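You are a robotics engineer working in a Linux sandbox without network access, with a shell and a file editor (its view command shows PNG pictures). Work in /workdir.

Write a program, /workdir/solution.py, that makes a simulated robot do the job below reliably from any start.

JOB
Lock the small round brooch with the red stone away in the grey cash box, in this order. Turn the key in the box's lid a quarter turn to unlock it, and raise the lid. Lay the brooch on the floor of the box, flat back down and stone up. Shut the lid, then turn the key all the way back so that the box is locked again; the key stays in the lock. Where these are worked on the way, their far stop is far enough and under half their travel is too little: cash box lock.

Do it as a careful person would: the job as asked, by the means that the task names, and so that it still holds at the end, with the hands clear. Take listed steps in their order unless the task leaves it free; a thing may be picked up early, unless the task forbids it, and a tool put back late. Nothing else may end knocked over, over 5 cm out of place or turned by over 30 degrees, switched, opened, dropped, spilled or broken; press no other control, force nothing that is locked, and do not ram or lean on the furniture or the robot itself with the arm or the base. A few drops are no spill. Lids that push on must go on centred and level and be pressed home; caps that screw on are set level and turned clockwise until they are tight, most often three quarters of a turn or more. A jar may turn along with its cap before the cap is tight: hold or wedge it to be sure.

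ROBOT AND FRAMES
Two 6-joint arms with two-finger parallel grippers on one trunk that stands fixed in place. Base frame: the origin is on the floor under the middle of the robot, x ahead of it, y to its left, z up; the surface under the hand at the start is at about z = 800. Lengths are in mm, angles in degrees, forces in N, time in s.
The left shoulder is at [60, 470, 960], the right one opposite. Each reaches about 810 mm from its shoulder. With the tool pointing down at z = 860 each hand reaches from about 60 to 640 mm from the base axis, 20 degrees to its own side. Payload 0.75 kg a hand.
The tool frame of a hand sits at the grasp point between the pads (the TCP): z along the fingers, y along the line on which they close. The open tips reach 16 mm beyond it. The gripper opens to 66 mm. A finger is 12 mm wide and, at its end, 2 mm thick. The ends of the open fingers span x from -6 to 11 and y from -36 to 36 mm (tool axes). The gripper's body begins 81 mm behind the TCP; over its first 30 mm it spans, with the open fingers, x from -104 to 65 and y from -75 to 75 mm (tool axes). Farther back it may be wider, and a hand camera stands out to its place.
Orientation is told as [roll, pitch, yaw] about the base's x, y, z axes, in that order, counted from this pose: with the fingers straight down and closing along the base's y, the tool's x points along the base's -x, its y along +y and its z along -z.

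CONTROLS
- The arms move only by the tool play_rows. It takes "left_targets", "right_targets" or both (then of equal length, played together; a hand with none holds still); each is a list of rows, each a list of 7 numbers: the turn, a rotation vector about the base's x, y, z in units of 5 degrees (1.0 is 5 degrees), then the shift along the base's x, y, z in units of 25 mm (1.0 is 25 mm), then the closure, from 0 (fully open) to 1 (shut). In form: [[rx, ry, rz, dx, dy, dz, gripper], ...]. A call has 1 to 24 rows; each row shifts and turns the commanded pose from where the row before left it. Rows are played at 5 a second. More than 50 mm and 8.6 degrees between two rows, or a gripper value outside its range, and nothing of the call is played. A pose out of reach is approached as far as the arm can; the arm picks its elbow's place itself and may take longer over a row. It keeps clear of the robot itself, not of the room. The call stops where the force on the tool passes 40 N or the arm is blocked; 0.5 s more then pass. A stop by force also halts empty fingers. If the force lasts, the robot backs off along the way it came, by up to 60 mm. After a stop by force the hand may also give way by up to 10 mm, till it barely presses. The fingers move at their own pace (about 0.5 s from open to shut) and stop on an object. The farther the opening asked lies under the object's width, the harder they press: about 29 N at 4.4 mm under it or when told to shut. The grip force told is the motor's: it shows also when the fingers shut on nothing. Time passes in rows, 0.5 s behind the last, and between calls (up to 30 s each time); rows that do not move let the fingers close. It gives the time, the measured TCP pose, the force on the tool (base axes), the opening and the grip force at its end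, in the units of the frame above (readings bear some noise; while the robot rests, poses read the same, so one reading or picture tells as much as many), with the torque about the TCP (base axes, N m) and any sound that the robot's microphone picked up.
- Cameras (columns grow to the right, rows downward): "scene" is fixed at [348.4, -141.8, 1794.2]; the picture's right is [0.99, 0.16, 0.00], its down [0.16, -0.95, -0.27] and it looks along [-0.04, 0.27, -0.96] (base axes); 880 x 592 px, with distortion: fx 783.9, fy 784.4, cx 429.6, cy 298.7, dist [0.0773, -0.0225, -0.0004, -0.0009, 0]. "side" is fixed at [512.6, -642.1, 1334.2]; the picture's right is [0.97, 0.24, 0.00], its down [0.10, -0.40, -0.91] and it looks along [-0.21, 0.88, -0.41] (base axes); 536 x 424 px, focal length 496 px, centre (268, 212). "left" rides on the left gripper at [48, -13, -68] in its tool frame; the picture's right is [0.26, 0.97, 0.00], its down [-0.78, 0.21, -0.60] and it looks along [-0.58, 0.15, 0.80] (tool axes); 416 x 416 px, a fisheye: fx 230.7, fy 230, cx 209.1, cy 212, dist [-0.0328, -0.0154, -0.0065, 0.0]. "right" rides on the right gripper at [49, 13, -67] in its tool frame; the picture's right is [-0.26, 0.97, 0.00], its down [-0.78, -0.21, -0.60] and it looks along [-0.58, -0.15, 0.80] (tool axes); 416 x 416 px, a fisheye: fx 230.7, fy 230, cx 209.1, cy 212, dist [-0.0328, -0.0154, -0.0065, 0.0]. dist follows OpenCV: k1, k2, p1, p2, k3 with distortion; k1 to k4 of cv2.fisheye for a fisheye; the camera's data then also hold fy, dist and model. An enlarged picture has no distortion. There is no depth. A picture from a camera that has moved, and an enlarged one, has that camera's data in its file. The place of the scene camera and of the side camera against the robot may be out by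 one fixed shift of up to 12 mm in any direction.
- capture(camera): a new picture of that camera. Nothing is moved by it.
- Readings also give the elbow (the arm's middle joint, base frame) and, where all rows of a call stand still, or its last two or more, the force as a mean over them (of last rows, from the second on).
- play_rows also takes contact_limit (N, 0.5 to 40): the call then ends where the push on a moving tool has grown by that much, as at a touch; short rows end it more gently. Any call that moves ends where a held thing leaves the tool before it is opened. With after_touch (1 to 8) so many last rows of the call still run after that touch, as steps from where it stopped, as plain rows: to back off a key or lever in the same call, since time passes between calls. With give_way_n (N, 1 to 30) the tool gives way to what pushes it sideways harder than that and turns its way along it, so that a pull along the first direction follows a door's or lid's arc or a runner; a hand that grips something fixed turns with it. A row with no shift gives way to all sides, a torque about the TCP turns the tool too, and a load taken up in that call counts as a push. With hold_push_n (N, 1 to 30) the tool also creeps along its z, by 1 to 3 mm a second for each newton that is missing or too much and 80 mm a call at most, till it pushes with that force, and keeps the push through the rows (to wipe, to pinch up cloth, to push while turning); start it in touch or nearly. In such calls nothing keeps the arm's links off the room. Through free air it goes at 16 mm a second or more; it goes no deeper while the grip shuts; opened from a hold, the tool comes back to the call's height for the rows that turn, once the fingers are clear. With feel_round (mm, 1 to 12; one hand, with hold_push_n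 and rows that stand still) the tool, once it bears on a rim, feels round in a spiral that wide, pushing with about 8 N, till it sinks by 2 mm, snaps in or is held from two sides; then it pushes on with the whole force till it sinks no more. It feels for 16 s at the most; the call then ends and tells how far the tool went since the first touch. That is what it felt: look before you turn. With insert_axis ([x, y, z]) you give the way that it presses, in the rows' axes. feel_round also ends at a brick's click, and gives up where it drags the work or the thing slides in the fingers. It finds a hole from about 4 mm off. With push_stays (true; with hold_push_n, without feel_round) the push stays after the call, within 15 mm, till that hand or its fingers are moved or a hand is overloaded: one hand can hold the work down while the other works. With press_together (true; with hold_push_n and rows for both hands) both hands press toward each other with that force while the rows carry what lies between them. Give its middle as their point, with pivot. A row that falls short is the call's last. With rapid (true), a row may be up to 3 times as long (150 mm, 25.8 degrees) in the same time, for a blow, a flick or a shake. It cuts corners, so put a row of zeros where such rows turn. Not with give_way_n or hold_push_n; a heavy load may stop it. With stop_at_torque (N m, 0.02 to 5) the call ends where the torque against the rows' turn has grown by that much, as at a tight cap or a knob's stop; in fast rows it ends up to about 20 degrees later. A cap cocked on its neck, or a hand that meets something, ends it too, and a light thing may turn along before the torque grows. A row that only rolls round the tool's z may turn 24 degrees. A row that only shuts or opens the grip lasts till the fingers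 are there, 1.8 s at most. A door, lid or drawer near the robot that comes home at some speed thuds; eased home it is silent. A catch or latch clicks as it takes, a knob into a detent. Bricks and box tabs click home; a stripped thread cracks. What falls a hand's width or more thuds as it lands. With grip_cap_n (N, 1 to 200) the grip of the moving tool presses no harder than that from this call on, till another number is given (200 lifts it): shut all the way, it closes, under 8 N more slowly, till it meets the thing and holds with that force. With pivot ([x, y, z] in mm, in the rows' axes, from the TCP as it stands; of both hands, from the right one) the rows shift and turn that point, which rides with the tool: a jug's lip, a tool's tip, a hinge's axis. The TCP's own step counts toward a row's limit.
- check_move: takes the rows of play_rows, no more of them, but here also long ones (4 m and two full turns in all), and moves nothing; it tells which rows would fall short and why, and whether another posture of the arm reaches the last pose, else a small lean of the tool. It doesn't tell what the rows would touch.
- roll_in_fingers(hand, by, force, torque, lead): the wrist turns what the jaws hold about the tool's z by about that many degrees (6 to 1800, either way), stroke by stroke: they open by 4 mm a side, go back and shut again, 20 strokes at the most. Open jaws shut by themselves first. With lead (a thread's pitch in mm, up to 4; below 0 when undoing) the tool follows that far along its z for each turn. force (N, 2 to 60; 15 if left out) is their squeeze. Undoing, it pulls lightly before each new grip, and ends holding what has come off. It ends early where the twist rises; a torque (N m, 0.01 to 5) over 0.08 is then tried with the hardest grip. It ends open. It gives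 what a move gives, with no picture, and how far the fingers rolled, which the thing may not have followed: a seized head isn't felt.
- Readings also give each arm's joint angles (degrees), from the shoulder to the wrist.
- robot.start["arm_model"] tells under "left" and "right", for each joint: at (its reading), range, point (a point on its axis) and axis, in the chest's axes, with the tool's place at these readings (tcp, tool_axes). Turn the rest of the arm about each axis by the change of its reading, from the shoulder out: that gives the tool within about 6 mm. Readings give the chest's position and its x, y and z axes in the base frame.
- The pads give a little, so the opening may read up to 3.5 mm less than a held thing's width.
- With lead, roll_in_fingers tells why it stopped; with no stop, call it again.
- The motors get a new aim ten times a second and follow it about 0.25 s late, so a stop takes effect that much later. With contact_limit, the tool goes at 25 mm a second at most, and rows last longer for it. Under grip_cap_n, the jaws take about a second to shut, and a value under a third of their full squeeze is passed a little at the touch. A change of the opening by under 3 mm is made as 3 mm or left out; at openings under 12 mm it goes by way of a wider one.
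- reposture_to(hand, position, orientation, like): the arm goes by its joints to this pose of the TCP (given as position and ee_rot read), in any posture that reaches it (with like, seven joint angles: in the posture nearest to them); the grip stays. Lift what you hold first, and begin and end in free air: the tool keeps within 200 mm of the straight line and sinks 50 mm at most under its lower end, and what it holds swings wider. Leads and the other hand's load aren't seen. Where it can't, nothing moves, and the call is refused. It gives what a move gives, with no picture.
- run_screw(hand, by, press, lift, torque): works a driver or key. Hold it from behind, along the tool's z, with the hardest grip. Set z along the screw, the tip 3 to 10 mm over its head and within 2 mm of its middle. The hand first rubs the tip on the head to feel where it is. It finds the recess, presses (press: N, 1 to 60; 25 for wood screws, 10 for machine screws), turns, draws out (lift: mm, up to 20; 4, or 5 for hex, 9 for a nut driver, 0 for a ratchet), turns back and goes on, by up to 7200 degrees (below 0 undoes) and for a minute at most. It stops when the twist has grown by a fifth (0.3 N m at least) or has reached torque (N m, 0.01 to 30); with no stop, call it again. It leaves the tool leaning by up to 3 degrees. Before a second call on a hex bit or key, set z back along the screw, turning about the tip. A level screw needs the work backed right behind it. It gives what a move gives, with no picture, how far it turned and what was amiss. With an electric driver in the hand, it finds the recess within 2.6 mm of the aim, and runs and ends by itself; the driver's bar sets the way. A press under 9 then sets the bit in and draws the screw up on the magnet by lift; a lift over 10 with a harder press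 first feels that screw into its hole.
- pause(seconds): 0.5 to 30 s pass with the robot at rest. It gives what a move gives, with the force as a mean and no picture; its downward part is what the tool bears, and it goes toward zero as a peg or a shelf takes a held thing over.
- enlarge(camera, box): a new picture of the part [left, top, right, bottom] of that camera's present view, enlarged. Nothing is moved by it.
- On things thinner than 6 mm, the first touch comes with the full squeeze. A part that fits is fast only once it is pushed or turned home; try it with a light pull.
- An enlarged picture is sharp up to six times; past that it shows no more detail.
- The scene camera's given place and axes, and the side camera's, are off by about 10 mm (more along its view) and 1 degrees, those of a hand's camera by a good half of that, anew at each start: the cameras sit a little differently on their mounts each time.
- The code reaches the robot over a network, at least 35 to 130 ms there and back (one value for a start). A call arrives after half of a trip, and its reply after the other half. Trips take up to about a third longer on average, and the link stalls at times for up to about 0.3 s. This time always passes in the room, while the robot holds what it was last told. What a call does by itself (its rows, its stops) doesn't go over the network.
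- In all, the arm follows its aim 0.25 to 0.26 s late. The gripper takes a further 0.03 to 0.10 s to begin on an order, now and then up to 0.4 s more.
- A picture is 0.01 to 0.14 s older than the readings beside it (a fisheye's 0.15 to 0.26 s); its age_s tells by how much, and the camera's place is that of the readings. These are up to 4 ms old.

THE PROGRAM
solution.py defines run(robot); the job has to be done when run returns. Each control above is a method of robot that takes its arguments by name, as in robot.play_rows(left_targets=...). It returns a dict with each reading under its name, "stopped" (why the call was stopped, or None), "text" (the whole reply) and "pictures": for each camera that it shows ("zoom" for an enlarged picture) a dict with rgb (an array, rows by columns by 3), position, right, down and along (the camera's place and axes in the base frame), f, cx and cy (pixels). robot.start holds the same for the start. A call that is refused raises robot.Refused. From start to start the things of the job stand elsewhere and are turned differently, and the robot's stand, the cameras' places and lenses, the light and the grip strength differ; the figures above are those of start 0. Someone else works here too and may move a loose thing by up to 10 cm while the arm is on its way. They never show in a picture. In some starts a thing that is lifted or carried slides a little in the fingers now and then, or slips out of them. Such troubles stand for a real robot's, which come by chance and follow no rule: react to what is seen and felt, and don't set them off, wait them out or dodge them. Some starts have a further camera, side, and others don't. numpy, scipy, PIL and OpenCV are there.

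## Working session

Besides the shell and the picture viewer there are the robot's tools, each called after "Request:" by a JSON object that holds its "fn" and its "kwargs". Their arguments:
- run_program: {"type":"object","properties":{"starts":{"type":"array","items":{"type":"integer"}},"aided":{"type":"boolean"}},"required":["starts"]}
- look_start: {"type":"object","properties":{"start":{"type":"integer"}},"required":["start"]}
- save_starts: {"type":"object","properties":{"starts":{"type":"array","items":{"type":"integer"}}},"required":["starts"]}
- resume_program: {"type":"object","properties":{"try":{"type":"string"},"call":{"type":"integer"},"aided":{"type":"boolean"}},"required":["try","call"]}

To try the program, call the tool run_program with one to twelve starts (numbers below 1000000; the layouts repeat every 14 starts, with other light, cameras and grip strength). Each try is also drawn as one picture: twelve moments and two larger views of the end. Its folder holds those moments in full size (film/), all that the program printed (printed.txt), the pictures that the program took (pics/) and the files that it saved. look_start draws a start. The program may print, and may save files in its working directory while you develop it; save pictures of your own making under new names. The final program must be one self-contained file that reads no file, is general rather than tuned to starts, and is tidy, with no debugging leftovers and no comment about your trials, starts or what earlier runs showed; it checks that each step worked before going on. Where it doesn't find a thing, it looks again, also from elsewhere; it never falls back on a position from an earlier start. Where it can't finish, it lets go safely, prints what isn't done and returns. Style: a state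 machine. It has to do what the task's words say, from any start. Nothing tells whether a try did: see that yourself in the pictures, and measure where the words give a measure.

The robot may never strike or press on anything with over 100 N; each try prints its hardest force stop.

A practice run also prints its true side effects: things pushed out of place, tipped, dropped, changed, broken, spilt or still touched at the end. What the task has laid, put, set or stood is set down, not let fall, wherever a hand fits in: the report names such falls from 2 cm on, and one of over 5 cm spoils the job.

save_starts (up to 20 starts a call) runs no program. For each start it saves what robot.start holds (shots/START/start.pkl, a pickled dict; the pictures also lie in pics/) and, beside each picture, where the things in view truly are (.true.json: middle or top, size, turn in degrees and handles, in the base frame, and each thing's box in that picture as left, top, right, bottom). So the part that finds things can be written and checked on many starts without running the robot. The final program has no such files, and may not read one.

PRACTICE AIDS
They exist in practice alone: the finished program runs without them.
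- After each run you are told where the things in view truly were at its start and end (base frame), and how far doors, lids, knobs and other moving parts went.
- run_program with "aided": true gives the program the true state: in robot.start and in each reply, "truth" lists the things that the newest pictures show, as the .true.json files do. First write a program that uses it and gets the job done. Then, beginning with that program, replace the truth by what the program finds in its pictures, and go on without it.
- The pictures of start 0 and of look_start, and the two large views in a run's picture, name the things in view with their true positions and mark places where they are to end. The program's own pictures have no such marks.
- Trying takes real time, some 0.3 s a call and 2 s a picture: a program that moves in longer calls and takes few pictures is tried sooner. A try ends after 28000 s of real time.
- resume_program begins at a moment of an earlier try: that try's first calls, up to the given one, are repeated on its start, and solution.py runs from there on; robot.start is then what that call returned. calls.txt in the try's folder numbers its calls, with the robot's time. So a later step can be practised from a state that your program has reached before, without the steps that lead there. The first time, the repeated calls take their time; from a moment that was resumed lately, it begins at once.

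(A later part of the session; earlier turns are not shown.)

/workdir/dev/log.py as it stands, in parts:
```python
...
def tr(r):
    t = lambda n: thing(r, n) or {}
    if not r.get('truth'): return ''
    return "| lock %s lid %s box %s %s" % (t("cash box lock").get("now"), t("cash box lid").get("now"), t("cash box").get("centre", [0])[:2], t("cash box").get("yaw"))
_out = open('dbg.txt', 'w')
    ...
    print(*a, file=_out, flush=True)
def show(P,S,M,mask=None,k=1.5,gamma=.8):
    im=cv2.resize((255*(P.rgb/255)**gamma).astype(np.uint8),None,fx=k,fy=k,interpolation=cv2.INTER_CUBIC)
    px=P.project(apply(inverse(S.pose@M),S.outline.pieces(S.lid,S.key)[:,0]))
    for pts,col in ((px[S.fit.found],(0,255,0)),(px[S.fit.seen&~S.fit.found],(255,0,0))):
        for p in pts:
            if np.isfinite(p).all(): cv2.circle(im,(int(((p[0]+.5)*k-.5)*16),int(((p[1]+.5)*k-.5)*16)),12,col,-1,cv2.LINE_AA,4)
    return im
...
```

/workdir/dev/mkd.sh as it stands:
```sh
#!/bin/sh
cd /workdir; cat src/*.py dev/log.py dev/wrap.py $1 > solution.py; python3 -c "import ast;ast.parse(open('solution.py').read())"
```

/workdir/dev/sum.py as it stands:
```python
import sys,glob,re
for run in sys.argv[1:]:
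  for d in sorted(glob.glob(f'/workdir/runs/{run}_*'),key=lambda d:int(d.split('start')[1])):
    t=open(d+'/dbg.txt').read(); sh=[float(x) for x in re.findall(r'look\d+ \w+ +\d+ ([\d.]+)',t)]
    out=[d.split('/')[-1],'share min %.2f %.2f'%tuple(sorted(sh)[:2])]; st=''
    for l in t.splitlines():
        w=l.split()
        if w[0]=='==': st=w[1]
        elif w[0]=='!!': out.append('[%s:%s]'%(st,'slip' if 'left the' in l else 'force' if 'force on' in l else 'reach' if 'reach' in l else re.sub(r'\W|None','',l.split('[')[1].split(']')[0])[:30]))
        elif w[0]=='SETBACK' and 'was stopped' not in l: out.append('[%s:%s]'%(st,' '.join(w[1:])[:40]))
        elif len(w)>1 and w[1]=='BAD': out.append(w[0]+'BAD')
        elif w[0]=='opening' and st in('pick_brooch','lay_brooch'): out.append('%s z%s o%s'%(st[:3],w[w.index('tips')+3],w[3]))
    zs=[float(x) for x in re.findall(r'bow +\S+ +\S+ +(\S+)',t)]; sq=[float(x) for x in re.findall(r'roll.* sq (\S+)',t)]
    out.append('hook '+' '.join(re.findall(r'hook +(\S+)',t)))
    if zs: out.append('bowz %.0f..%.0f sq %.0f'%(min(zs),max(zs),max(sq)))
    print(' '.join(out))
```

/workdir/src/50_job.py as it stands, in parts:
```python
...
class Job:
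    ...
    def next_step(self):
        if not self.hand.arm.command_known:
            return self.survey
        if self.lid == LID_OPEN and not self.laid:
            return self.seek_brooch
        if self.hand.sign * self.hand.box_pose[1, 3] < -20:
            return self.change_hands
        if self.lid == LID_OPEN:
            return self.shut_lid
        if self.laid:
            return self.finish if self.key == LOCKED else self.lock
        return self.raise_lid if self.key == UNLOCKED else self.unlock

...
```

```bash
cd /workdir; python3 dev/sum.py 020
```

```text
Traceback (most recent call last):
  File "/workdir/dev/sum.py", line 5, in <module>
    out=[d.split('/')[-1],'share min %.2f %.2f'%tuple(sorted(sh)[:2])]; st=''
                          ~~~~~~~~~~~~~~~~~~~~~^~~~~~~~~~~~~~~~~~~~~~
TypeError: not enough arguments for format string
```

```bash
cd /workdir; python3 - <<'E'
s=open('dev/log.py').read()
s=s[:s.index('def show(')]
s=s.replace('"| lock %s lid %s box %s %s" %','"| %s %s %s %s" %')
open('dev/log.py','w').write(s)
E
dev/mkd.sh; python3 -m pyflakes solution.py 2>&1 | head
```

```text
python3.13: No module named pyflakes
```

Request:
{"fn": "run_program", "kwargs": {"starts": [15], "aided": true}}

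```text
start 15: the program ran to its end; ended at 176 s after 105 calls; force stops 0; side effects: none; picture: runs/021_start15/film.png
truly, at the start (base frame, mm): cash box lock middle [495.0, -124.0, 877.0], turned to -0.0 degrees (shut 0.0, open 90.0); cash box lid middle [548.0, -124.0, 878.0], turned to -0.0 degrees (shut 0.0, open 100.0); brooch middle [413.0, -96.0, 806.0], turned 53.0 degrees; cash box key middle [495.0, -124.0, 901.0], turned 90.0 degrees; moisture meter switch middle [450.0, 149.0, 833.0], slid to 0.0 (shut 0.0, open 22.0); moisture meter middle [469.0, 108.0, 812.0], turned -70.0 degrees; cash box middle [550.0, -124.0, 830.0], turned -90.0 degrees; stuffed envelope middle [450.0, -394.0, 812.0], turned -90.0 degrees; stuffed envelope middle [450.0, -394.0, 804.0], turned -90.0 degrees
truly, at the end (base frame, mm): cash box lock middle [496.0, -125.0, 877.0], turned to -0.0 degrees (shut 0.0, open 90.0); cash box lid middle [549.0, -124.0, 878.0], turned to -0.0 degrees (shut 0.0, open 100.0); brooch middle [554.0, -148.0, 810.0], turned 94.0 degrees; stuffed envelope middle [450.0, -394.0, 812.0], turned -90.0 degrees; stuffed envelope middle [450.0, -394.0, 804.0], turned -90.0 degrees; cash box key middle [496.0, -125.0, 901.0], turned 90.0 degrees; moisture meter switch middle [450.0, 149.0, 833.0], slid to 0.0 (shut 0.0, open 22.0); moisture meter middle [469.0, 108.0, 812.0], turned -70.0 degrees; cash box middle [551.0, -124.0, 830.0], turned -90.0 degrees; stored box middle [730.0, 256.0, 950.0], turned 90.0 degrees
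truly, parts that move: cash box lock turns from 0 (shut) to 90 (open) degrees: -0 at the start, -0 to 90 on the way, -0 at the end; cash box lid turns from 0 (shut) to 100 (open) degrees: -0 at the start, -0 to 100 on the way, -0 at the end; moisture meter switch slides from 0 (shut) to 22 (open) mm: 0 at the start, 0 to 0 on the way, 0 at the end
The brooch is locked away in the cash box.
```

```bash
cd /workdir; python3 dev/sum.py 021
```

```text
021_start15 share min 0.81 0.85 pic z4.9 o41.6 lay z10.4 o55.6 hook -84.0 -62.4 -86.8 bowz 8..14 sq 7
```

```bash
cd /workdir; sed -e 's/  */ /g' -e 's/ lead//' -e 's/tips/|/' runs/021_start15/trace.txt | cut -c1-100; grep -E 'brooch|plan' runs/021_start15/dbg.txt
```

```text
 8.3 survey n10 0.3 -0.5 -0.3 0.3 -0.7 q3 84 | -71.4 -14.5 178.6 F -12 -10 -2
 11.3 unlock n9 0.1 -0.2 -1.4 -0.1 0.6 q3 52 | -59.6 -2.1 131.6 F -20 -16 -5
 13.3 unlock n6 -0.1 -0.3 -0.2 0.2 -0.1 q3 49 | -53.3 1.0 98.5 F 4 3 6
 14.7 unlock n2 -0.0 -1.5 -0.1 0.2 -0.2 q3 48 | -53.6 0.9 97.0 F 1 0 0
 15.7 unlock n2 -0.0 -1.4 -0.6 0.2 0.7 q3 49 | -53.7 0.8 96.9 F 10 7 1
 16.6 unlock n2 -0.0 -1.4 -1.2 0.2 0.6 q3 49 | -56.9 -1.7 96.6 F -4 -3 -4
 17.6 unlock n2 -0.1 -1.5 -0.4 0.3 -0.1 q3 47 | -54.9 0.3 102.3 F -14 -11 -6
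 18.6 unlock n2 -0.0 -1.5 0.1 0.2 -0.4 q3 47 | -54.3 0.7 102.6 F 9 8 3
 19.6 unlock n2 0.0 -1.4 0.1 0.1 -0.3 q3 48 | -54.4 0.3 100.2 F 13 11 4
 21.1 unlock n3 0.0 -1.4 0.1 0.1 -0.3 q3 48 | -54.4 0.2 100.2 F -3 -2 -2
 23.1 unlock n6 0.0 -1.4 0.1 0.1 -0.3 q3 48 | -54.4 0.2 100.2 F 1 1 0
 25.2 unlock n5 -0.0 -1.4 0.1 0.1 -0.4 q3 48 | -55.0 0.4 100.3 F -16 -13 -5
 27.3 unlock n5 0.0 -1.4 0.0 0.0 -0.1 q3 48 | -54.3 0.4 99.7 F 4 3 2
 29.4 unlock n5 -0.0 -1.4 -0.2 0.2 0.0 q3 48 | -54.6 0.0 98.9 F -3 -4 -3
 31.0 unlock n5 0.1 -1.4 -0.4 0.1 0.2 q3 48 | -54.3 -0.5 97.7 F -6 -5 1
 32.0 unlock n2 0.1 -1.4 -0.4 0.1 0.0 q3 48 | -54.6 -0.7 98.0 F -15 -12 -1
 33.0 unlock n2 0.1 -1.5 -0.3 0.1 -0.1 q3 48 | -54.7 -0.7 98.1 F -13 -11 0
 34.0 unlock n2 0.0 -1.5 -0.4 0.2 0.0 q3 48 | -54.7 -0.7 97.8 F -15 -12 0
 35.0 unlock n2 0.1 -1.5 -0.4 0.1 0.1 q3 48 | -54.6 -0.6 97.5 F 14 10 5
 36.0 unlock n2 0.1 -1.4 -0.4 0.2 0.1 q3 48 | -54.5 -0.9 98.5 F -17 -14 -8
 37.0 unlock n2 0.1 -1.5 -0.4 0.2 0.0 q3 48 | -54.6 -1.0 98.5 F -17 -15 -8
 38.9 unlock n3 0.1 -1.4 -0.4 0.2 0.0 q3 48 | -54.6 -1.1 98.5 F 3 2 1
 40.7 unlock n6 0.2 -3.0 0.2 -0.0 -0.3 q3 50 | -56.4 -0.7 130.9 F 15 11 -1
 45.2 raise_ n18 0.0 -0.3 -0.0 -0.3 0.3 q3 117 | -118.1 -21.4 108.5 F 2 3 5
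 47.1 raise_ n5 -0.3 -0.1 -0.7 -0.6 0.1 q3 114 | -97.3 -15.4 77.2 F -8 -9 5
 49.0 raise_ n5 -0.4 -0.2 -0.9 -0.2 -0.2 q3 112 | -82.9 -19.6 72.2 F -8 -9 5
 50.0 raise_ n2 -0.1 -1.5 -0.7 -0.2 0.1 q3 112 | -82.7 -18.4 72.1 F -2 -2 -5
 57.9 raise_ n33 -0.5 -0.6 -0.5 0.1 -0.0 q3 90 | -50.6 -19.5 155.8 F -12 -11 -3
 71.1 raise_ n55 -0.2 -0.5 -0.8 0.6 0.4 q3 61 | 140.7 -102.4 195.1 F -21 -2 -0
 72.9 raise_ n2 -0.2 -0.5 -0.8 0.6 0.4 q3 61 | 140.8 -102.5 195.2 F -6 1 -1
 74.7 raise_ n6 -0.2 -2.7 0.2 0.7 0.3 q3 72 | 112.3 -150.6 224.1 F 22 2 -1
 76.0 raise_ n2 0.1 -0.2 -0.6 0.1 0.2 q3 72 | 111.7 -148.4 218.8 F -2 -1 4
 77.4 raise_ n4 0.3 -2.5 0.2 0.2 -0.2 q3 83 | 56.1 -160.8 217.3 F 20 0 -0
 79.2 raise_ n6 0.0 -2.6 -0.5 0.1 0.2 q3 88 | -34.2 -101.4 203.3 F 1 -2 -9
 81.6 seek_b n9 0.2 -0.9 0.3 0.3 -0.1 q3 78 | -156.2 -20.3 157.3 F -12 -14 -4
 84.8 pick_b n11 -0.0 -0.0 -0.3 0.0 -0.1 q3 85 | -136.4 30.9 31.4 F 1 2 6
 87.3 pick_b n7 -0.1 -0.3 0.1 -0.2 -0.2 q3 85 | -134.7 30.2 5.7 F 0 1 8
 88.3 pick_b n2 -0.0 -1.4 0.1 -0.2 -0.2 q3 85 | -134.6 30.3 5.8 F -5 -6 -1
 89.3 pick_b n2 -0.0 -1.3 0.3 -0.1 -0.1 q3 85 | -134.3 30.6 5.7 F 6 8 3
 90.3 pick_b n2 -0.0 -1.4 0.6 -0.1 -0.2 q3 85 | -134.2 30.7 5.6 F 9 9 6
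 92.7 pick_b n6 -0.0 -1.3 0.5 -0.2 -0.1 q3 85 | -134.5 30.8 5.6 F 2 2 1
 94.9 pick_b n8 0.0 -2.4 -1.3 0.1 0.8 q3 82 | -136.4 28.5 79.3 F 2 2 -8
 97.5 lay_br n10 -0.4 -0.7 -0.6 0.4 0.2 q3 51 | 0.7 -16.5 82.0 F -24 -13 -3
100.7 lay_br n8 -0.1 -0.4 -0.1 0.3 -0.1 q3 57 | 4.2 -21.3 24.1 F 4 3 4
102.3 lay_br n5 0.3 -0.3 0.1 0.1 -0.2 q3 57 | 4.2 -19.7 11.4 F -8 -7 6
103.3 lay_br n2 0.1 -1.4 0.2 0.1 -0.2 q3 57 | 4.2 -19.5 11.3 F -4 -3 2
104.3 lay_br n2 0.2 -1.3 0.3 0.2 -0.0 q3 57 | 4.4 -19.4 10.9 F 17 10 5
106.6 lay_br n4 0.2 -1.3 0.4 -0.0 -0.2 q3 57 | 4.0 -19.1 11.2 F -10 -6 -0
108.0 lay_br n4 0.3 -2.9 -0.8 -0.3 0.3 q3 56 | 0.7 -19.6 21.7 F 2 1 -7
109.4 lay_br n4 0.1 -2.8 -0.9 0.1 0.2 q3 51 | 0.8 -17.4 82.7 F 1 -0 -8
114.9 shut_l n17 -0.1 -0.4 -0.9 0.3 0.4 q3 71 | 112.5 -147.4 221.2 F -20 0 -1
117.2 shut_l n7 0.2 -0.6 -0.4 0.4 -0.2 q3 60 | 140.0 -97.8 200.4 F -18 -3 0
118.4 shut_l n2 0.1 -0.8 -0.2 0.3 -0.1 q3 60 | 140.7 -97.0 200.1 F -22 -3 -1
129.2 shut_l n48 0.2 -2.7 0.5 -0.3 -0.2 q3 84 | -26.4 -18.3 153.4 F 10 10 -2
131.7 shut_l n8 0.2 -3.0 0.3 -0.4 -0.1 q3 91 | -51.8 -18.5 155.6 F 13 14 -2
140.0 shut_l n33 0.2 -0.5 0.1 -0.3 0.5 q3 113 | -82.4 -21.3 71.7 F 2 -0 5
142.0 shut_l n7 0.4 -2.3 0.2 0.5 0.5 q3 117 | -115.3 -20.3 113.4 F 8 10 -8
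144.7 shut_l n9 -0.3 -2.3 -0.8 0.4 0.1 q3 104 | -131.7 -24.5 150.6 F -0 2 -8
147.3 lock n10 -0.1 -0.2 -1.0 0.2 0.4 q3 53 | -57.1 -3.0 136.7 F -21 -15 -6
149.4 lock n6 0.1 -0.7 0.3 0.1 -0.1 q3 50 | -57.6 2.1 95.4 F 4 2 5
150.7 lock n2 -0.0 -1.4 -0.1 0.1 0.2 q3 51 | -57.5 2.7 93.7 F 10 8 4
151.7 lock n2 0.0 -1.5 -0.9 -0.3 0.8 q3 50 | -56.2 -0.2 93.6 F -8 -6 -5
152.7 lock n2 -0.0 -1.4 -1.2 -0.3 0.8 q3 50 | -55.4 -0.5 97.5 F -12 -9 -6
154.1 lock n3 0.0 -1.5 -0.9 -0.1 0.7 q3 49 | -54.4 -0.9 98.4 F -11 -9 -6
156.1 lock n6 0.0 -1.4 -1.1 0.1 0.9 q3 50 | -54.0 -1.4 98.5 F 8 6 2
157.7 lock n5 -0.1 -1.4 -1.0 -0.2 0.8 q3 50 | -55.5 0.7 99.0 F -6 -3 -0
159.3 lock n5 -0.0 -1.4 -0.4 -0.2 0.3 q3 49 | -54.7 0.5 101.8 F 0 2 -0
160.9 lock n5 -0.1 -1.4 0.2 -0.2 -0.3 q3 48 | -55.2 1.2 104.1 F -20 -13 -1
162.5 lock n5 -0.1 -1.4 0.3 -0.4 -0.3 q3 49 | -55.2 1.9 101.6 F 10 10 6
163.5 lock n2 -0.1 -1.4 -0.2 -0.4 0.1 q3 50 | -55.7 1.2 98.6 F 6 7 3
164.5 lock n2 -0.2 -1.4 -0.2 -0.3 0.1 q3 50 | -55.8 1.2 98.6 F 2 3 2
165.5 lock n2 -0.1 -1.3 -0.3 -0.4 0.2 q3 50 | -55.8 1.1 98.5 F 3 4 1
166.5 lock n2 -0.1 -1.4 -0.2 -0.4 0.1 q3 50 | -55.9 1.1 98.5 F -4 -0 1
167.5 lock n2 -0.2 -1.4 -0.3 -0.3 0.1 q3 50 | -55.9 1.2 98.5 F -3 -1 0
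168.9 lock n3 -0.1 -1.4 -0.1 -0.1 -0.1 q3 50 | -55.0 -0.3 98.8 F -16 -11 -5
170.7 lock n6 0.0 -3.2 0.8 -0.2 -0.7 q3 52 | -57.0 -2.1 128.8 F 22 18 3
174.2 finish n9 0.3 -2.8 0.7 -0.1 -0.4 q3 83 | -72.1 -13.7 181.0 F 16 12 2
== seek_brooch 79.2
  brooch [-138.    28.6    0. ] true -138.0  29.0   6.0
  plan (np.float64(15.0), 12) clutter 95
== pick_brooch 81.6
  brooch [-139.2   28.5    0. ] true -138.0  29.0   6.0
  plan (np.float64(15.0), 12) clutter 118
== lay_brooch 94.9
  brooch [  4.5 -23.7   4. ] true   3.0 -23.0  10.0
  plan (np.float64(60.0), 12) clutter 0
```

```bash
cd /workdir; sed -i 's/box_pose\[1, 3\] < -20/box_pose[1, 3] < -10/' src/50_job.py; dev/mkd.sh; cp -r src dev/src_022
```

```text
(no output)
```

Request:
{"fn": "run_program", "kwargs": {"starts": [28,29,30,31,32,33,34,37,38,39,40,41], "aided": true}}

```text
start 28: the program ran to its end; ended at 171 s after 101 calls; force stops 0; side effects: none; picture: runs/022_start28/film.png
truly, at the start (base frame, mm): cash box lock middle [445.0, 53.0, 877.0], turned to -0.0 degrees (shut 0.0, open 90.0); cash box lid middle [498.0, 53.0, 878.0], turned to -0.0 degrees (shut 0.0, open 100.0); brooch middle [339.0, 138.0, 806.0], turned 132.0 degrees; cash box key middle [445.0, 53.0, 901.0], turned 90.0 degrees; moisture meter switch middle [400.0, 326.0, 833.0], slid to 0.0 (shut 0.0, open 22.0); moisture meter middle [419.0, 285.0, 812.0], turned -70.0 degrees; cash box middle [500.0, 53.0, 830.0], turned -90.0 degrees; stuffed envelope middle [400.0, -217.0, 812.0], turned -90.0 degrees; stuffed envelope middle [400.0, -217.0, 804.0], turned -90.0 degrees
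truly, at the end (base frame, mm): cash box lock middle [444.0, 55.0, 877.0], turned to -0.0 degrees (shut 0.0, open 90.0); cash box lid middle [497.0, 54.0, 878.0], turned to -0.0 degrees (shut 0.0, open 100.0); brooch middle [498.0, 79.0, 810.0], turned 89.0 degrees; moisture meter switch middle [400.0, 326.0, 833.0], slid to 0.0 (shut 0.0, open 22.0); moisture meter middle [419.0, 285.0, 812.0], turned -70.0 degrees; stuffed envelope middle [400.0, -217.0, 812.0], turned -90.0 degrees; stuffed envelope middle [400.0, -217.0, 804.0], turned -90.0 degrees; stored box middle [680.0, 433.0, 950.0], turned 90.0 degrees; cash box key middle [444.0, 55.0, 901.0], turned 90.0 degrees; stored box middle [680.0, 433.0, 850.0], turned -90.0 degrees
truly, parts that move: cash box lock turns from 0 (shut) to 90 (open) degrees: -0 at the start, -0 to 90 on the way, -0 at the end; cash box lid turns from 0 (shut) to 100 (open) degrees: -0 at the start, -0 to 100 on the way, -0 at the end; moisture meter switch slides from 0 (shut) to 22 (open) mm: 0 at the start, 0 to 0 on the way, 0 at the end
The brooch is locked away in the cash box.

start 29: the program ran to its end; ended at 174 s after 100 calls; force stops 0; side effects: none; picture: runs/022_start29/film.png
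truly, at the start (base frame, mm): cash box lock middle [495.0, -124.0, 877.0], turned to -0.0 degrees (shut 0.0, open 90.0); cash box lid middle [548.0, -124.0, 878.0], turned to -0.0 degrees (shut 0.0, open 100.0); brooch middle [413.0, -96.0, 806.0], turned 53.0 degrees; cash box key middle [495.0, -124.0, 901.0], turned 90.0 degrees; stuffed envelope middle [450.0, -394.0, 812.0], turned -90.0 degrees; stuffed envelope middle [450.0, -394.0, 804.0], turned -90.0 degrees; cash box middle [550.0, -124.0, 830.0], turned -90.0 degrees
truly, at the end (base frame, mm): cash box lock middle [495.0, -124.0, 877.0], turned to -0.0 degrees (shut 0.0, open 90.0); cash box lid middle [548.0, -124.0, 878.0], turned to -0.0 degrees (shut 0.0, open 100.0); brooch middle [550.0, -146.0, 810.0], turned 96.0 degrees; stuffed envelope middle [450.0, -394.0, 812.0], turned -90.0 degrees; stuffed envelope middle [450.0, -394.0, 804.0], turned -90.0 degrees; cash box key middle [495.0, -124.0, 901.0], turned 90.0 degrees; moisture meter switch middle [450.0, 149.0, 833.0], slid to 0.0 (shut 0.0, open 22.0); moisture meter middle [469.0, 108.0, 812.0], turned -70.0 degrees; cash box middle [550.0, -124.0, 830.0], turned -90.0 degrees; stored box middle [730.0, 256.0, 950.0], turned 90.0 degrees
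truly, parts that move: cash box lock turns from 0 (shut) to 90 (open) degrees: -0 at the start, -0 to 90 on the way, -0 at the end; cash box lid turns from 0 (shut) to 100 (open) degrees: -0 at the start, -0 to 100 on the way, -0 at the end; moisture meter switch slides from 0 (shut) to 22 (open) mm: 0 at the start, 0 to 0 on the way, 0 at the end
The brooch is locked away in the cash box.

start 30: the program ran to its end; ended at 171 s after 104 calls; force stops 0; side effects: none; picture: runs/022_start30/film.png
truly, at the start (base frame, mm): cash box lock middle [495.0, 72.0, 877.0], turned to -0.0 degrees (shut 0.0, open 90.0); cash box lid middle [548.0, 72.0, 878.0], turned to -0.0 degrees (shut 0.0, open 100.0); brooch middle [388.0, 10.0, 806.0], turned -134.0 degrees; cash box key middle [495.0, 72.0, 901.0], turned 90.0 degrees; stuffed envelope middle [450.0, -198.0, 812.0], turned -90.0 degrees; stuffed envelope middle [450.0, -198.0, 804.0], turned -90.0 degrees; moisture meter switch middle [450.0, 345.0, 833.0], slid to 0.0 (shut 0.0, open 22.0); moisture meter middle [469.0, 304.0, 812.0], turned -70.0 degrees; cash box middle [550.0, 72.0, 830.0], turned -90.0 degrees
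truly, at the end (base frame, mm): cash box lock middle [497.0, 70.0, 877.0], turned to -0.0 degrees (shut 0.0, open 90.0); cash box lid middle [550.0, 70.0, 878.0], turned to -0.0 degrees (shut 0.0, open 100.0); brooch middle [553.0, 91.0, 810.0], turned -177.0 degrees; moisture meter switch middle [450.0, 345.0, 833.0], slid to 0.0 (shut 0.0, open 22.0); moisture meter middle [469.0, 304.0, 812.0], turned -70.0 degrees; stuffed envelope middle [450.0, -198.0, 812.0], turned -90.0 degrees; stuffed envelope middle [450.0, -198.0, 804.0], turned -90.0 degrees; cash box key middle [497.0, 70.0, 901.0], turned 89.0 degrees; stored box middle [730.0, 452.0, 950.0], turned 90.0 degrees; stored box middle [730.0, 452.0, 850.0], turned -90.0 degrees
truly, parts that move: cash box lock turns from 0 (shut) to 90 (open) degrees: -0 at the start, -0 to 90 on the way, -0 at the end; cash box lid turns from 0 (shut) to 100 (open) degrees: -0 at the start, -0 to 100 on the way, -0 at the end; moisture meter switch slides from 0 (shut) to 22 (open) mm: 0 at the start, 0 to 0 on the way, 0 at the end
The brooch is locked away in the cash box.

start 31: the program ran to its end; ended at 175 s after 105 calls; force stops 0; side effects: none; picture: runs/022_start31/film.png
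truly, at the start (base frame, mm): cash box lock middle [445.0, -38.0, 877.0], turned to -0.0 degrees (shut 0.0, open 90.0); cash box lid middle [498.0, -38.0, 878.0], turned to -0.0 degrees (shut 0.0, open 100.0); brooch middle [300.0, -54.0, 806.0], turned 72.0 degrees; cash box key middle [445.0, -38.0, 901.0], turned 90.0 degrees; stuffed envelope middle [400.0, -308.0, 812.0], turned -90.0 degrees; moisture meter switch middle [400.0, 235.0, 833.0], slid to 0.0 (shut 0.0, open 22.0); stuffed envelope middle [400.0, -308.0, 804.0], turned -90.0 degrees; moisture meter middle [419.0, 194.0, 812.0], turned -70.0 degrees; cash box middle [500.0, -38.0, 830.0], turned -90.0 degrees
truly, at the end (base frame, mm): cash box lock middle [445.0, -38.0, 877.0], turned to -0.0 degrees (shut 0.0, open 90.0); cash box lid middle [499.0, -38.0, 878.0], turned to -0.0 degrees (shut 0.0, open 100.0); brooch middle [501.0, -58.0, 810.0], turned 130.0 degrees; stuffed envelope middle [400.0, -308.0, 812.0], turned -90.0 degrees; stuffed envelope middle [400.0, -308.0, 804.0], turned -90.0 degrees; moisture meter switch middle [400.0, 235.0, 833.0], slid to 0.0 (shut 0.0, open 22.0); moisture meter middle [419.0, 194.0, 812.0], turned -70.0 degrees; stored box middle [680.0, 342.0, 950.0], turned 90.0 degrees; stored box middle [680.0, 342.0, 850.0], turned -90.0 degrees; cash box key middle [445.0, -38.0, 901.0], turned 90.0 degrees; duster middle [697.0, -398.0, 801.0], its own corners [[792.0, -485.0, 801.0], [785.0, -308.0, 801.0], [608.0, -313.0, 801.0], [614.0, -490.0, 801.0]], 100% lying open
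truly, parts that move: cash box lock turns from 0 (shut) to 90 (open) degrees: -0 at the start, -0 to 90 on the way, -0 at the end; cash box lid turns from 0 (shut) to 100 (open) degrees: -0 at the start, -0 to 100 on the way, -0 at the end; moisture meter switch slides from 0 (shut) to 22 (open) mm: 0 at the start, 0 to 0 on the way, 0 at the end
The brooch is locked away in the cash box.

start 32: the program ran to its end; ended at 182 s after 108 calls; force stops 0; side effects: none; picture: runs/022_start32/film.png
truly, at the start (base frame, mm): cash box lock middle [445.0, -140.0, 877.0], turned to 0.0 degrees (shut 0.0, open 90.0); cash box lid middle [498.0, -140.0, 878.0], turned to -0.0 degrees (shut 0.0, open 100.0); brooch middle [337.0, -248.0, 806.0], turned -143.0 degrees; cash box key middle [445.0, -140.0, 901.0], turned 90.0 degrees; stuffed envelope middle [400.0, -410.0, 812.0], turned -90.0 degrees; stuffed envelope middle [400.0, -410.0, 804.0], turned -90.0 degrees; stored box middle [680.0, 240.0, 950.0], turned 90.0 degrees; cash box middle [500.0, -140.0, 830.0], turned -90.0 degrees
truly, at the end (base frame, mm): cash box lock middle [443.0, -141.0, 877.0], turned to -0.0 degrees (shut 0.0, open 90.0); cash box lid middle [497.0, -140.0, 878.0], turned to -0.0 degrees (shut 0.0, open 100.0); brooch middle [500.0, -162.0, 810.0], turned -98.0 degrees; stuffed envelope middle [400.0, -410.0, 812.0], turned -90.0 degrees; stuffed envelope middle [400.0, -410.0, 804.0], turned -90.0 degrees; cash box key middle [443.0, -141.0, 901.0], turned 90.0 degrees; moisture meter switch middle [400.0, 133.0, 833.0], slid to 0.0 (shut 0.0, open 22.0); stored box middle [680.0, 240.0, 950.0], turned 90.0 degrees; cash box middle [498.0, -140.0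, 830.0], turned -90.0 degrees; moisture meter middle [419.0, 92.0, 812.0], turned -70.0 degrees; stored box middle [680.0, 240.0, 850.0], turned -90.0 degrees; duster middle [697.0, -448.0, 801.0], its own corners [[792.0, -535.0, 801.0], [785.0, -358.0, 801.0], [608.0, -363.0, 801.0], [614.0, -540.0, 801.0]], 100% lying open
truly, parts that move: cash box lock turns from 0 (shut) to 90 (open) degrees: 0 at the start, 0 to 90 on the way, -0 at the end; cash box lid turns from 0 (shut) to 100 (open) degrees: -0 at the start, -0 to 100 on the way, -0 at the end; moisture meter switch slides from 0 (shut) to 22 (open) mm: 0 at the start, 0 to 0 on the way, 0 at the end
The brooch is locked away in the cash box.

start 33: the program ran to its end; ended at 204 s after 124 calls; force stops 0; side effects: none; picture: runs/022_start33/film.png
truly, at the start (base frame, mm): cash box lock middle [445.0, -67.0, 877.0], turned to -0.0 degrees (shut 0.0, open 90.0); cash box lid middle [498.0, -67.0, 878.0], turned to -0.0 degrees (shut 0.0, open 100.0); brooch middle [330.0, -143.0, 806.0], turned 155.0 degrees; cash box key middle [445.0, -67.0, 901.0], turned 90.0 degrees; stored box middle [680.0, 313.0, 950.0], turned 90.0 degrees; stuffed envelope middle [400.0, -337.0, 812.0], turned -90.0 degrees; stuffed envelope middle [400.0, -337.0, 804.0], turned -90.0 degrees; cash box middle [500.0, -67.0, 830.0], turned -90.0 degrees; moisture meter switch middle [400.0, 206.0, 833.0], slid to 0.0 (shut 0.0, open 22.0); stored box middle [680.0, 313.0, 850.0], turned -90.0 degrees; moisture meter middle [419.0, 165.0, 812.0], turned -70.0 degrees
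truly, at the end (base frame, mm): cash box lock middle [445.0, -67.0, 877.0], turned to -0.0 degrees (shut 0.0, open 90.0); cash box lid middle [498.0, -67.0, 878.0], turned to -0.0 degrees (shut 0.0, open 100.0); brooch middle [502.0, -86.0, 810.0], turned -158.0 degrees; stuffed envelope middle [400.0, -337.0, 812.0], turned -90.0 degrees; stuffed envelope middle [400.0, -337.0, 804.0], turned -90.0 degrees; moisture meter switch middle [400.0, 206.0, 833.0], slid to 0.0 (shut 0.0, open 22.0); moisture meter middle [419.0, 165.0, 812.0], turned -70.0 degrees; stored box middle [680.0, 313.0, 950.0], turned 90.0 degrees; cash box key middle [445.0, -67.0, 901.0], turned 90.0 degrees; stored box middle [680.0, 313.0, 850.0], turned -90.0 degrees; cash box middle [500.0, -67.0, 830.0], turned -90.0 degrees; duster middle [697.0, -448.0, 801.0], its own corners [[792.0, -535.0, 801.0], [785.0, -358.0, 801.0], [608.0, -363.0, 801.0], [614.0, -540.0, 801.0]], 100% lying open
truly, parts that move: cash box lock turns from 0 (shut) to 90 (open) degrees: -0 at the start, -0 to 90 on the way, -0 at the end; cash box lid turns from 0 (shut) to 100 (open) degrees: -0 at the start, -0 to 100 on the way, -0 at the end; moisture meter switch slides from 0 (shut) to 22 (open) mm: 0 at the start, 0 to 0 on the way, 0 at the end
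pick_brooch: stopped in row 6 (right hand): the held thing left the tool; the commanded pose is now the measured one
The brooch is locked away in the cash box.

start 34: the program ran to its end; ended at 200 s after 129 calls; force stops 1, the hardest at 40 N; side effects: none; picture: runs/022_start34/film.png
truly, at the start (base frame, mm): cash box lock middle [445.0, 105.0, 877.0], turned to -0.0 degrees (shut 0.0, open 90.0); cash box lid middle [498.0, 105.0, 878.0], turned to -0.0 degrees (shut 0.0, open 100.0); brooch middle [362.0, 140.0, 806.0], turned -38.0 degrees; cash box key middle [445.0, 105.0, 901.0], turned 90.0 degrees; moisture meter switch middle [400.0, 378.0, 833.0], slid to 0.0 (shut 0.0, open 22.0); moisture meter middle [419.0, 337.0, 812.0], turned -70.0 degrees; cash box middle [500.0, 105.0, 830.0], turned -90.0 degrees
truly, at the end (base frame, mm): cash box lock middle [444.0, 106.0, 877.0], turned to -0.0 degrees (shut 0.0, open 90.0); cash box lid middle [497.0, 106.0, 878.0], turned to -0.0 degrees (shut 0.0, open 100.0); brooch middle [502.0, 130.0, 810.0], turned -81.0 degrees; moisture meter switch middle [400.0, 378.0, 833.0], slid to 0.0 (shut 0.0, open 22.0); moisture meter middle [419.0, 337.0, 812.0], turned -70.0 degrees; cash box key middle [444.0, 106.0, 901.0], turned 90.0 degrees; stuffed envelope middle [400.0, -165.0, 812.0], turned -90.0 degrees; stuffed envelope middle [400.0, -165.0, 804.0], turned -90.0 degrees; stored box middle [680.0, 485.0, 950.0], turned 90.0 degrees; stored box middle [680.0, 485.0, 850.0], turned -90.0 degrees; cash box middle [499.0, 106.0, 830.0], turned -90.0 degrees
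truly, parts that move: cash box lock turns from 0 (shut) to 90 (open) degrees: -0 at the start, -0 to 90 on the way, -0 at the end; cash box lid turns from 0 (shut) to 100 (open) degrees: -0 at the start, -0 to 100 on the way, -0 at the end; moisture meter switch slides from 0 (shut) to 22 (open) mm: 0 at the start, 0 to 0 on the way, 0 at the end
pick_brooch: stopped in row 1 (left hand): the force on the tool passed its limit at 40 N (the readings are from after the stop); the commanded pose is now the measured one
The brooch is locked away in the cash box.

start 37: the program ran to its end; ended at 179 s after 107 calls; force stops 0; side effects: none; picture: runs/022_start37/film.png
truly, at the start (base frame, mm): cash box lock middle [445.0, -115.0, 877.0], turned to 0.0 degrees (shut 0.0, open 90.0); cash box lid middle [498.0, -115.0, 878.0], turned to -0.0 degrees (shut 0.0, open 100.0); brooch middle [359.0, -101.0, 806.0], turned 93.0 degrees; cash box key middle [445.0, -115.0, 901.0], turned 90.0 degrees; stuffed envelope middle [400.0, -385.0, 812.0], turned -90.0 degrees; stuffed envelope middle [400.0, -385.0, 804.0], turned -90.0 degrees; cash box middle [500.0, -115.0, 830.0], turned -90.0 degrees
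truly, at the end (base frame, mm): cash box lock middle [449.0, -115.0, 877.0], turned to -0.0 degrees (shut 0.0, open 90.0); cash box lid middle [502.0, -115.0, 878.0], turned to -0.0 degrees (shut 0.0, open 100.0); brooch middle [502.0, -139.0, 810.0], turned 134.0 degrees; stuffed envelope middle [400.0, -385.0, 812.0], turned -90.0 degrees; stuffed envelope middle [400.0, -385.0, 804.0], turned -90.0 degrees; cash box key middle [449.0, -115.0, 901.0], turned 90.0 degrees; moisture meter switch middle [400.0, 158.0, 833.0], slid to 0.0 (shut 0.0, open 22.0); stored box middle [680.0, 265.0, 950.0], turned 90.0 degrees; moisture meter middle [419.0, 117.0, 812.0], turned -70.0 degrees; cash box middle [504.0, -115.0, 830.0], turned -90.0 degrees; stored box middle [680.0, 265.0, 850.0], turned -90.0 degrees; duster middle [697.0, -398.0, 801.0], its own corners [[792.0, -485.0, 801.0], [785.0, -308.0, 801.0], [608.0, -313.0, 801.0], [614.0, -490.0, 801.0]], 100% lying open
truly, parts that move: cash box lock turns from 0 (shut) to 90 (open) degrees: 0 at the start, 0 to 90 on the way, -0 at the end; cash box lid turns from 0 (shut) to 100 (open) degrees: -0 at the start, -0 to 100 on the way, -0 at the end; moisture meter switch slides from 0 (shut) to 22 (open) mm: 0 at the start, 0 to 0 on the way, 0 at the end
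The brooch is locked away in the cash box.

start 38: the program ran to its end; ended at 206 s after 117 calls; force stops 0; side effects: none; picture: runs/022_start38/film.png
truly, at the start (base frame, mm): cash box lock middle [491.0, 20.0, 877.0], turned to 0.0 degrees (shut 0.0, open 90.0); cash box lid middle [544.0, 20.0, 878.0], turned to -0.0 degrees (shut 0.0, open 100.0); brooch middle [331.0, -62.0, 806.0], turned 84.0 degrees; cash box key middle [491.0, 20.0, 901.0], turned 90.0 degrees; stuffed envelope middle [446.0, -250.0, 812.0], turned -90.0 degrees; moisture meter switch middle [446.0, 293.0, 833.0], slid to 0.0 (shut 0.0, open 22.0); stuffed envelope middle [446.0, -250.0, 804.0], turned -90.0 degrees; moisture meter middle [465.0, 252.0, 812.0], turned -70.0 degrees; cash box middle [546.0, 20.0, 830.0], turned -90.0 degrees
truly, at the end (base frame, mm): cash box lock middle [491.0, 20.0, 877.0], turned to -0.0 degrees (shut 0.0, open 90.0); cash box lid middle [545.0, 20.0, 878.0], turned to -0.0 degrees (shut 0.0, open 100.0); brooch middle [545.0, 44.0, 810.0], turned 51.0 degrees; moisture meter switch middle [446.0, 293.0, 833.0], slid to 0.0 (shut 0.0, open 22.0); moisture meter middle [465.0, 252.0, 812.0], turned -70.0 degrees; stored box middle [726.0, 400.0, 950.0], turned 90.0 degrees; stuffed envelope middle [446.0, -250.0, 812.0], turned -90.0 degrees; stuffed envelope middle [446.0, -250.0, 804.0], turned -90.0 degrees; cash box key middle [491.0, 20.0, 901.0], turned 90.0 degrees; stored box middle [726.0, 400.0, 850.0], turned -90.0 degrees
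truly, parts that move: cash box lock turns from 0 (shut) to 90 (open) degrees: 0 at the start, 0 to 90 on the way, -0 at the end; cash box lid turns from 0 (shut) to 100 (open) degrees: -0 at the start, -0 to 100 on the way, -0 at the end; moisture meter switch slides from 0 (shut) to 22 (open) mm: 0 at the start, 0 to 0 on the way, 0 at the end
locate: the cash box is not in sight
The brooch is locked away in the cash box.

start 39: the program ran to its end; ended at 170 s after 104 calls; force stops 0; side effects: none; picture: runs/022_start39/film.png
truly, at the start (base frame, mm): cash box lock middle [477.0, -30.0, 877.0], turned to 0.0 degrees (shut 0.0, open 90.0); cash box lid middle [530.0, -30.0, 878.0], turned to -0.0 degrees (shut 0.0, open 100.0); brooch middle [322.0, -35.0, 806.0], turned -95.0 degrees; cash box key middle [477.0, -30.0, 901.0], turned 90.0 degrees; moisture meter switch middle [432.0, 243.0, 833.0], slid to 0.0 (shut 0.0, open 22.0); moisture meter middle [451.0, 202.0, 812.0], turned -70.0 degrees; stuffed envelope middle [432.0, -300.0, 812.0], turned -90.0 degrees; stuffed envelope middle [432.0, -300.0, 804.0], turned -90.0 degrees; cash box middle [532.0, -30.0, 830.0], turned -90.0 degrees
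truly, at the end (base frame, mm): cash box lock middle [477.0, -30.0, 877.0], turned to -0.0 degrees (shut 0.0, open 90.0); cash box lid middle [531.0, -30.0, 878.0], turned to -0.0 degrees (shut 0.0, open 100.0); brooch middle [535.0, -50.0, 810.0], turned -50.0 degrees; stuffed envelope middle [432.0, -300.0, 812.0], turned -90.0 degrees; stuffed envelope middle [432.0, -300.0, 804.0], turned -90.0 degrees; moisture meter switch middle [432.0, 243.0, 833.0], slid to 0.0 (shut 0.0, open 22.0); moisture meter middle [451.0, 202.0, 812.0], turned -70.0 degrees; stored box middle [712.0, 350.0, 950.0], turned 90.0 degrees; cash box key middle [477.0, -30.0, 901.0], turned 90.0 degrees; stored box middle [712.0, 350.0, 850.0], turned -90.0 degrees; duster middle [697.0, -448.0, 801.0], its own corners [[792.0, -535.0, 801.0], [785.0, -358.0, 801.0], [608.0, -363.0, 801.0], [614.0, -540.0, 801.0]], 100% lying open
truly, parts that move: cash box lock turns from 0 (shut) to 90 (open) degrees: 0 at the start, 0 to 90 on the way, -0 at the end; cash box lid turns from 0 (shut) to 100 (open) degrees: -0 at the start, -0 to 100 on the way, -0 at the end; moisture meter switch slides from 0 (shut) to 22 (open) mm: 0 at the start, 0 to 0 on the way, 0 at the end
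The brooch is locked away in the cash box.

start 40: the program ran to its end; ended at 185 s after 107 calls; force stops 0; side effects: none; picture: runs/022_start40/film.png
truly, at the start (base frame, mm): cash box lock middle [495.0, 55.0, 877.0], turned to -0.0 degrees (shut 0.0, open 90.0); cash box lid middle [548.0, 55.0, 878.0], turned to -0.0 degrees (shut 0.0, open 100.0); brooch middle [402.0, -19.0, 806.0], turned 148.0 degrees; cash box key middle [495.0, 55.0, 901.0], turned 90.0 degrees; stuffed envelope middle [450.0, -215.0, 812.0], turned -90.0 degrees; stuffed envelope middle [450.0, -215.0, 804.0], turned -90.0 degrees; moisture meter switch middle [450.0, 328.0, 833.0], slid to 0.0 (shut 0.0, open 22.0); moisture meter middle [469.0, 287.0, 812.0], turned -70.0 degrees; cash box middle [550.0, 55.0, 830.0], turned -90.0 degrees
truly, at the end (base frame, mm): cash box lock middle [495.0, 55.0, 877.0], turned to -0.0 degrees (shut 0.0, open 90.0); cash box lid middle [548.0, 55.0, 878.0], turned to -0.0 degrees (shut 0.0, open 100.0); brooch middle [547.0, 79.0, 810.0], turned 105.0 degrees; moisture meter switch middle [450.0, 328.0, 833.0], slid to 0.0 (shut 0.0, open 22.0); moisture meter middle [469.0, 287.0, 812.0], turned -70.0 degrees; stuffed envelope middle [450.0, -215.0, 812.0], turned -90.0 degrees; stuffed envelope middle [450.0, -215.0, 804.0], turned -90.0 degrees; stored box middle [730.0, 435.0, 950.0], turned 90.0 degrees; cash box key middle [495.0, 55.0, 901.0], turned 90.0 degrees; stored box middle [730.0, 435.0, 850.0], turned -90.0 degrees
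truly, parts that move: cash box lock turns from 0 (shut) to 90 (open) degrees: -0 at the start, -0 to 90 on the way, -0 at the end; cash box lid turns from 0 (shut) to 100 (open) degrees: -0 at the start, -0 to 100 on the way, -0 at the end; moisture meter switch slides from 0 (shut) to 22 (open) mm: 0 at the start, 0 to 0 on the way, 0 at the end
The brooch is locked away in the cash box.

start 41: the program ran to its end; ended at 174 s after 103 calls; force stops 0; side effects: none; picture: runs/022_start41/film.png
truly, at the start (base frame, mm): cash box lock middle [495.0, 82.0, 877.0], turned to 0.0 degrees (shut 0.0, open 90.0); cash box lid middle [548.0, 82.0, 878.0], turned to -0.0 degrees (shut 0.0, open 100.0); brooch middle [361.0, 65.0, 806.0], turned -141.0 degrees; cash box key middle [495.0, 82.0, 901.0], turned 90.0 degrees; stuffed envelope middle [450.0, -188.0, 812.0], turned -90.0 degrees; stuffed envelope middle [450.0, -188.0, 804.0], turned -90.0 degrees; moisture meter switch middle [450.0, 355.0, 833.0], slid to 0.0 (shut 0.0, open 22.0); moisture meter middle [469.0, 314.0, 812.0], turned -70.0 degrees; cash box middle [550.0, 82.0, 830.0], turned -90.0 degrees
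truly, at the end (base frame, mm): cash box lock middle [510.0, 80.0, 877.0], turned to -0.0 degrees (shut 0.0, open 90.0); cash box lid middle [563.0, 80.0, 878.0], turned to -0.0 degrees (shut 0.0, open 100.0); brooch middle [567.0, 100.0, 810.0], turned 175.0 degrees; moisture meter switch middle [450.0, 355.0, 833.0], slid to 0.0 (shut 0.0, open 22.0); moisture meter middle [469.0, 314.0, 812.0], turned -70.0 degrees; stuffed envelope middle [450.0, -188.0, 812.0], turned -90.0 degrees; stuffed envelope middle [450.0, -188.0, 804.0], turned -90.0 degrees; cash box key middle [510.0, 80.0, 901.0], turned 89.0 degrees; stored box middle [730.0, 462.0, 950.0], turned 90.0 degrees
truly, parts that move: cash box lock turns from 0 (shut) to 90 (open) degrees: 0 at the start, 0 to 90 on the way, -0 at the end; cash box lid turns from 0 (shut) to 100 (open) degrees: -0 at the start, -0 to 100 on the way, -0 at the end; moisture meter switch slides from 0 (shut) to 22 (open) mm: 0 at the start, 0 to 0 on the way, 0 at the end
The brooch is locked away in the cash box.
```

```bash
cd /workdir; python3 dev/sum.py 022
```

```text
022_start28 share min 0.80 0.82 pic z3.8 o41.9 lay z8.6 o55.8 hook -86.4 -67.4 -87.6 bowz 6..12 sq 7
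022_start29 share min 0.76 0.83 pic z4.5 o41.6 lay z7.7 o55.6 hook -86.5 -63.4 -89.1 bowz 7..10 sq 6
022_start30 share min 0.80 0.82 pic z3.9 o43.2 lay z10.1 o56.0 hook -86.5 -65.2 -88.8 bowz 5..13 sq 9
022_start31 share min 0.78 0.82 pic z3.1 o41.4 lay z9.4 o56.4 hook -87.6 -64.3 -88.9 bowz 9..10 sq 9
022_start32 share min 0.79 0.82 pic z5.4 o43.2 lay z9.0 o56.4 hook -86.4 -63.0 -88.5 bowz 8..10 sq 6
022_start33 share min 0.80 0.81 pic z4.0 o42.0 [pick_brooch:slip] pic z3.7 o41.5 lay z10.6 o55.2 hook -82.7 -65.2 -85.8 bowz 8..10 sq 8
022_start34 share min 0.75 0.79 [pick_brooch:force] pic z5.6 o43.4 lay z9.8 o55.9 hook -84.5 -62.0 -86.9 bowz 6..12 sq 15
022_start37 share min 0.77 0.78 pic z4.9 o42.4 lay z7.4 o55.9 hook -87.8 -62.4 -88.4 bowz 8..12 sq 8
022_start38 share min 0.73 0.80 [locate:the cash box is not in sight] pic z4.9 o41.6 lay z10.1 o55.6 hook -86.4 -65.2 -85.5 bowz 6..13 sq 8
022_start39 share min 0.79 0.80 pic z3.4 o41.7 lay z9.3 o55.4 hook -87.5 -62.8 -85.1 bowz 8..10 sq 8
022_start40 share min 0.79 0.86 pic z4.1 o43.6 lay z8.0 o55.4 hook -87.4 -64.7 -90.4 bowz 6..12 sq 8
022_start41 share min 0.79 0.82 pic z4.1 o43.5 lay z10.2 o55.4 hook -85.6 -63.0 -85.1 bowz 10..11 sq 7
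```

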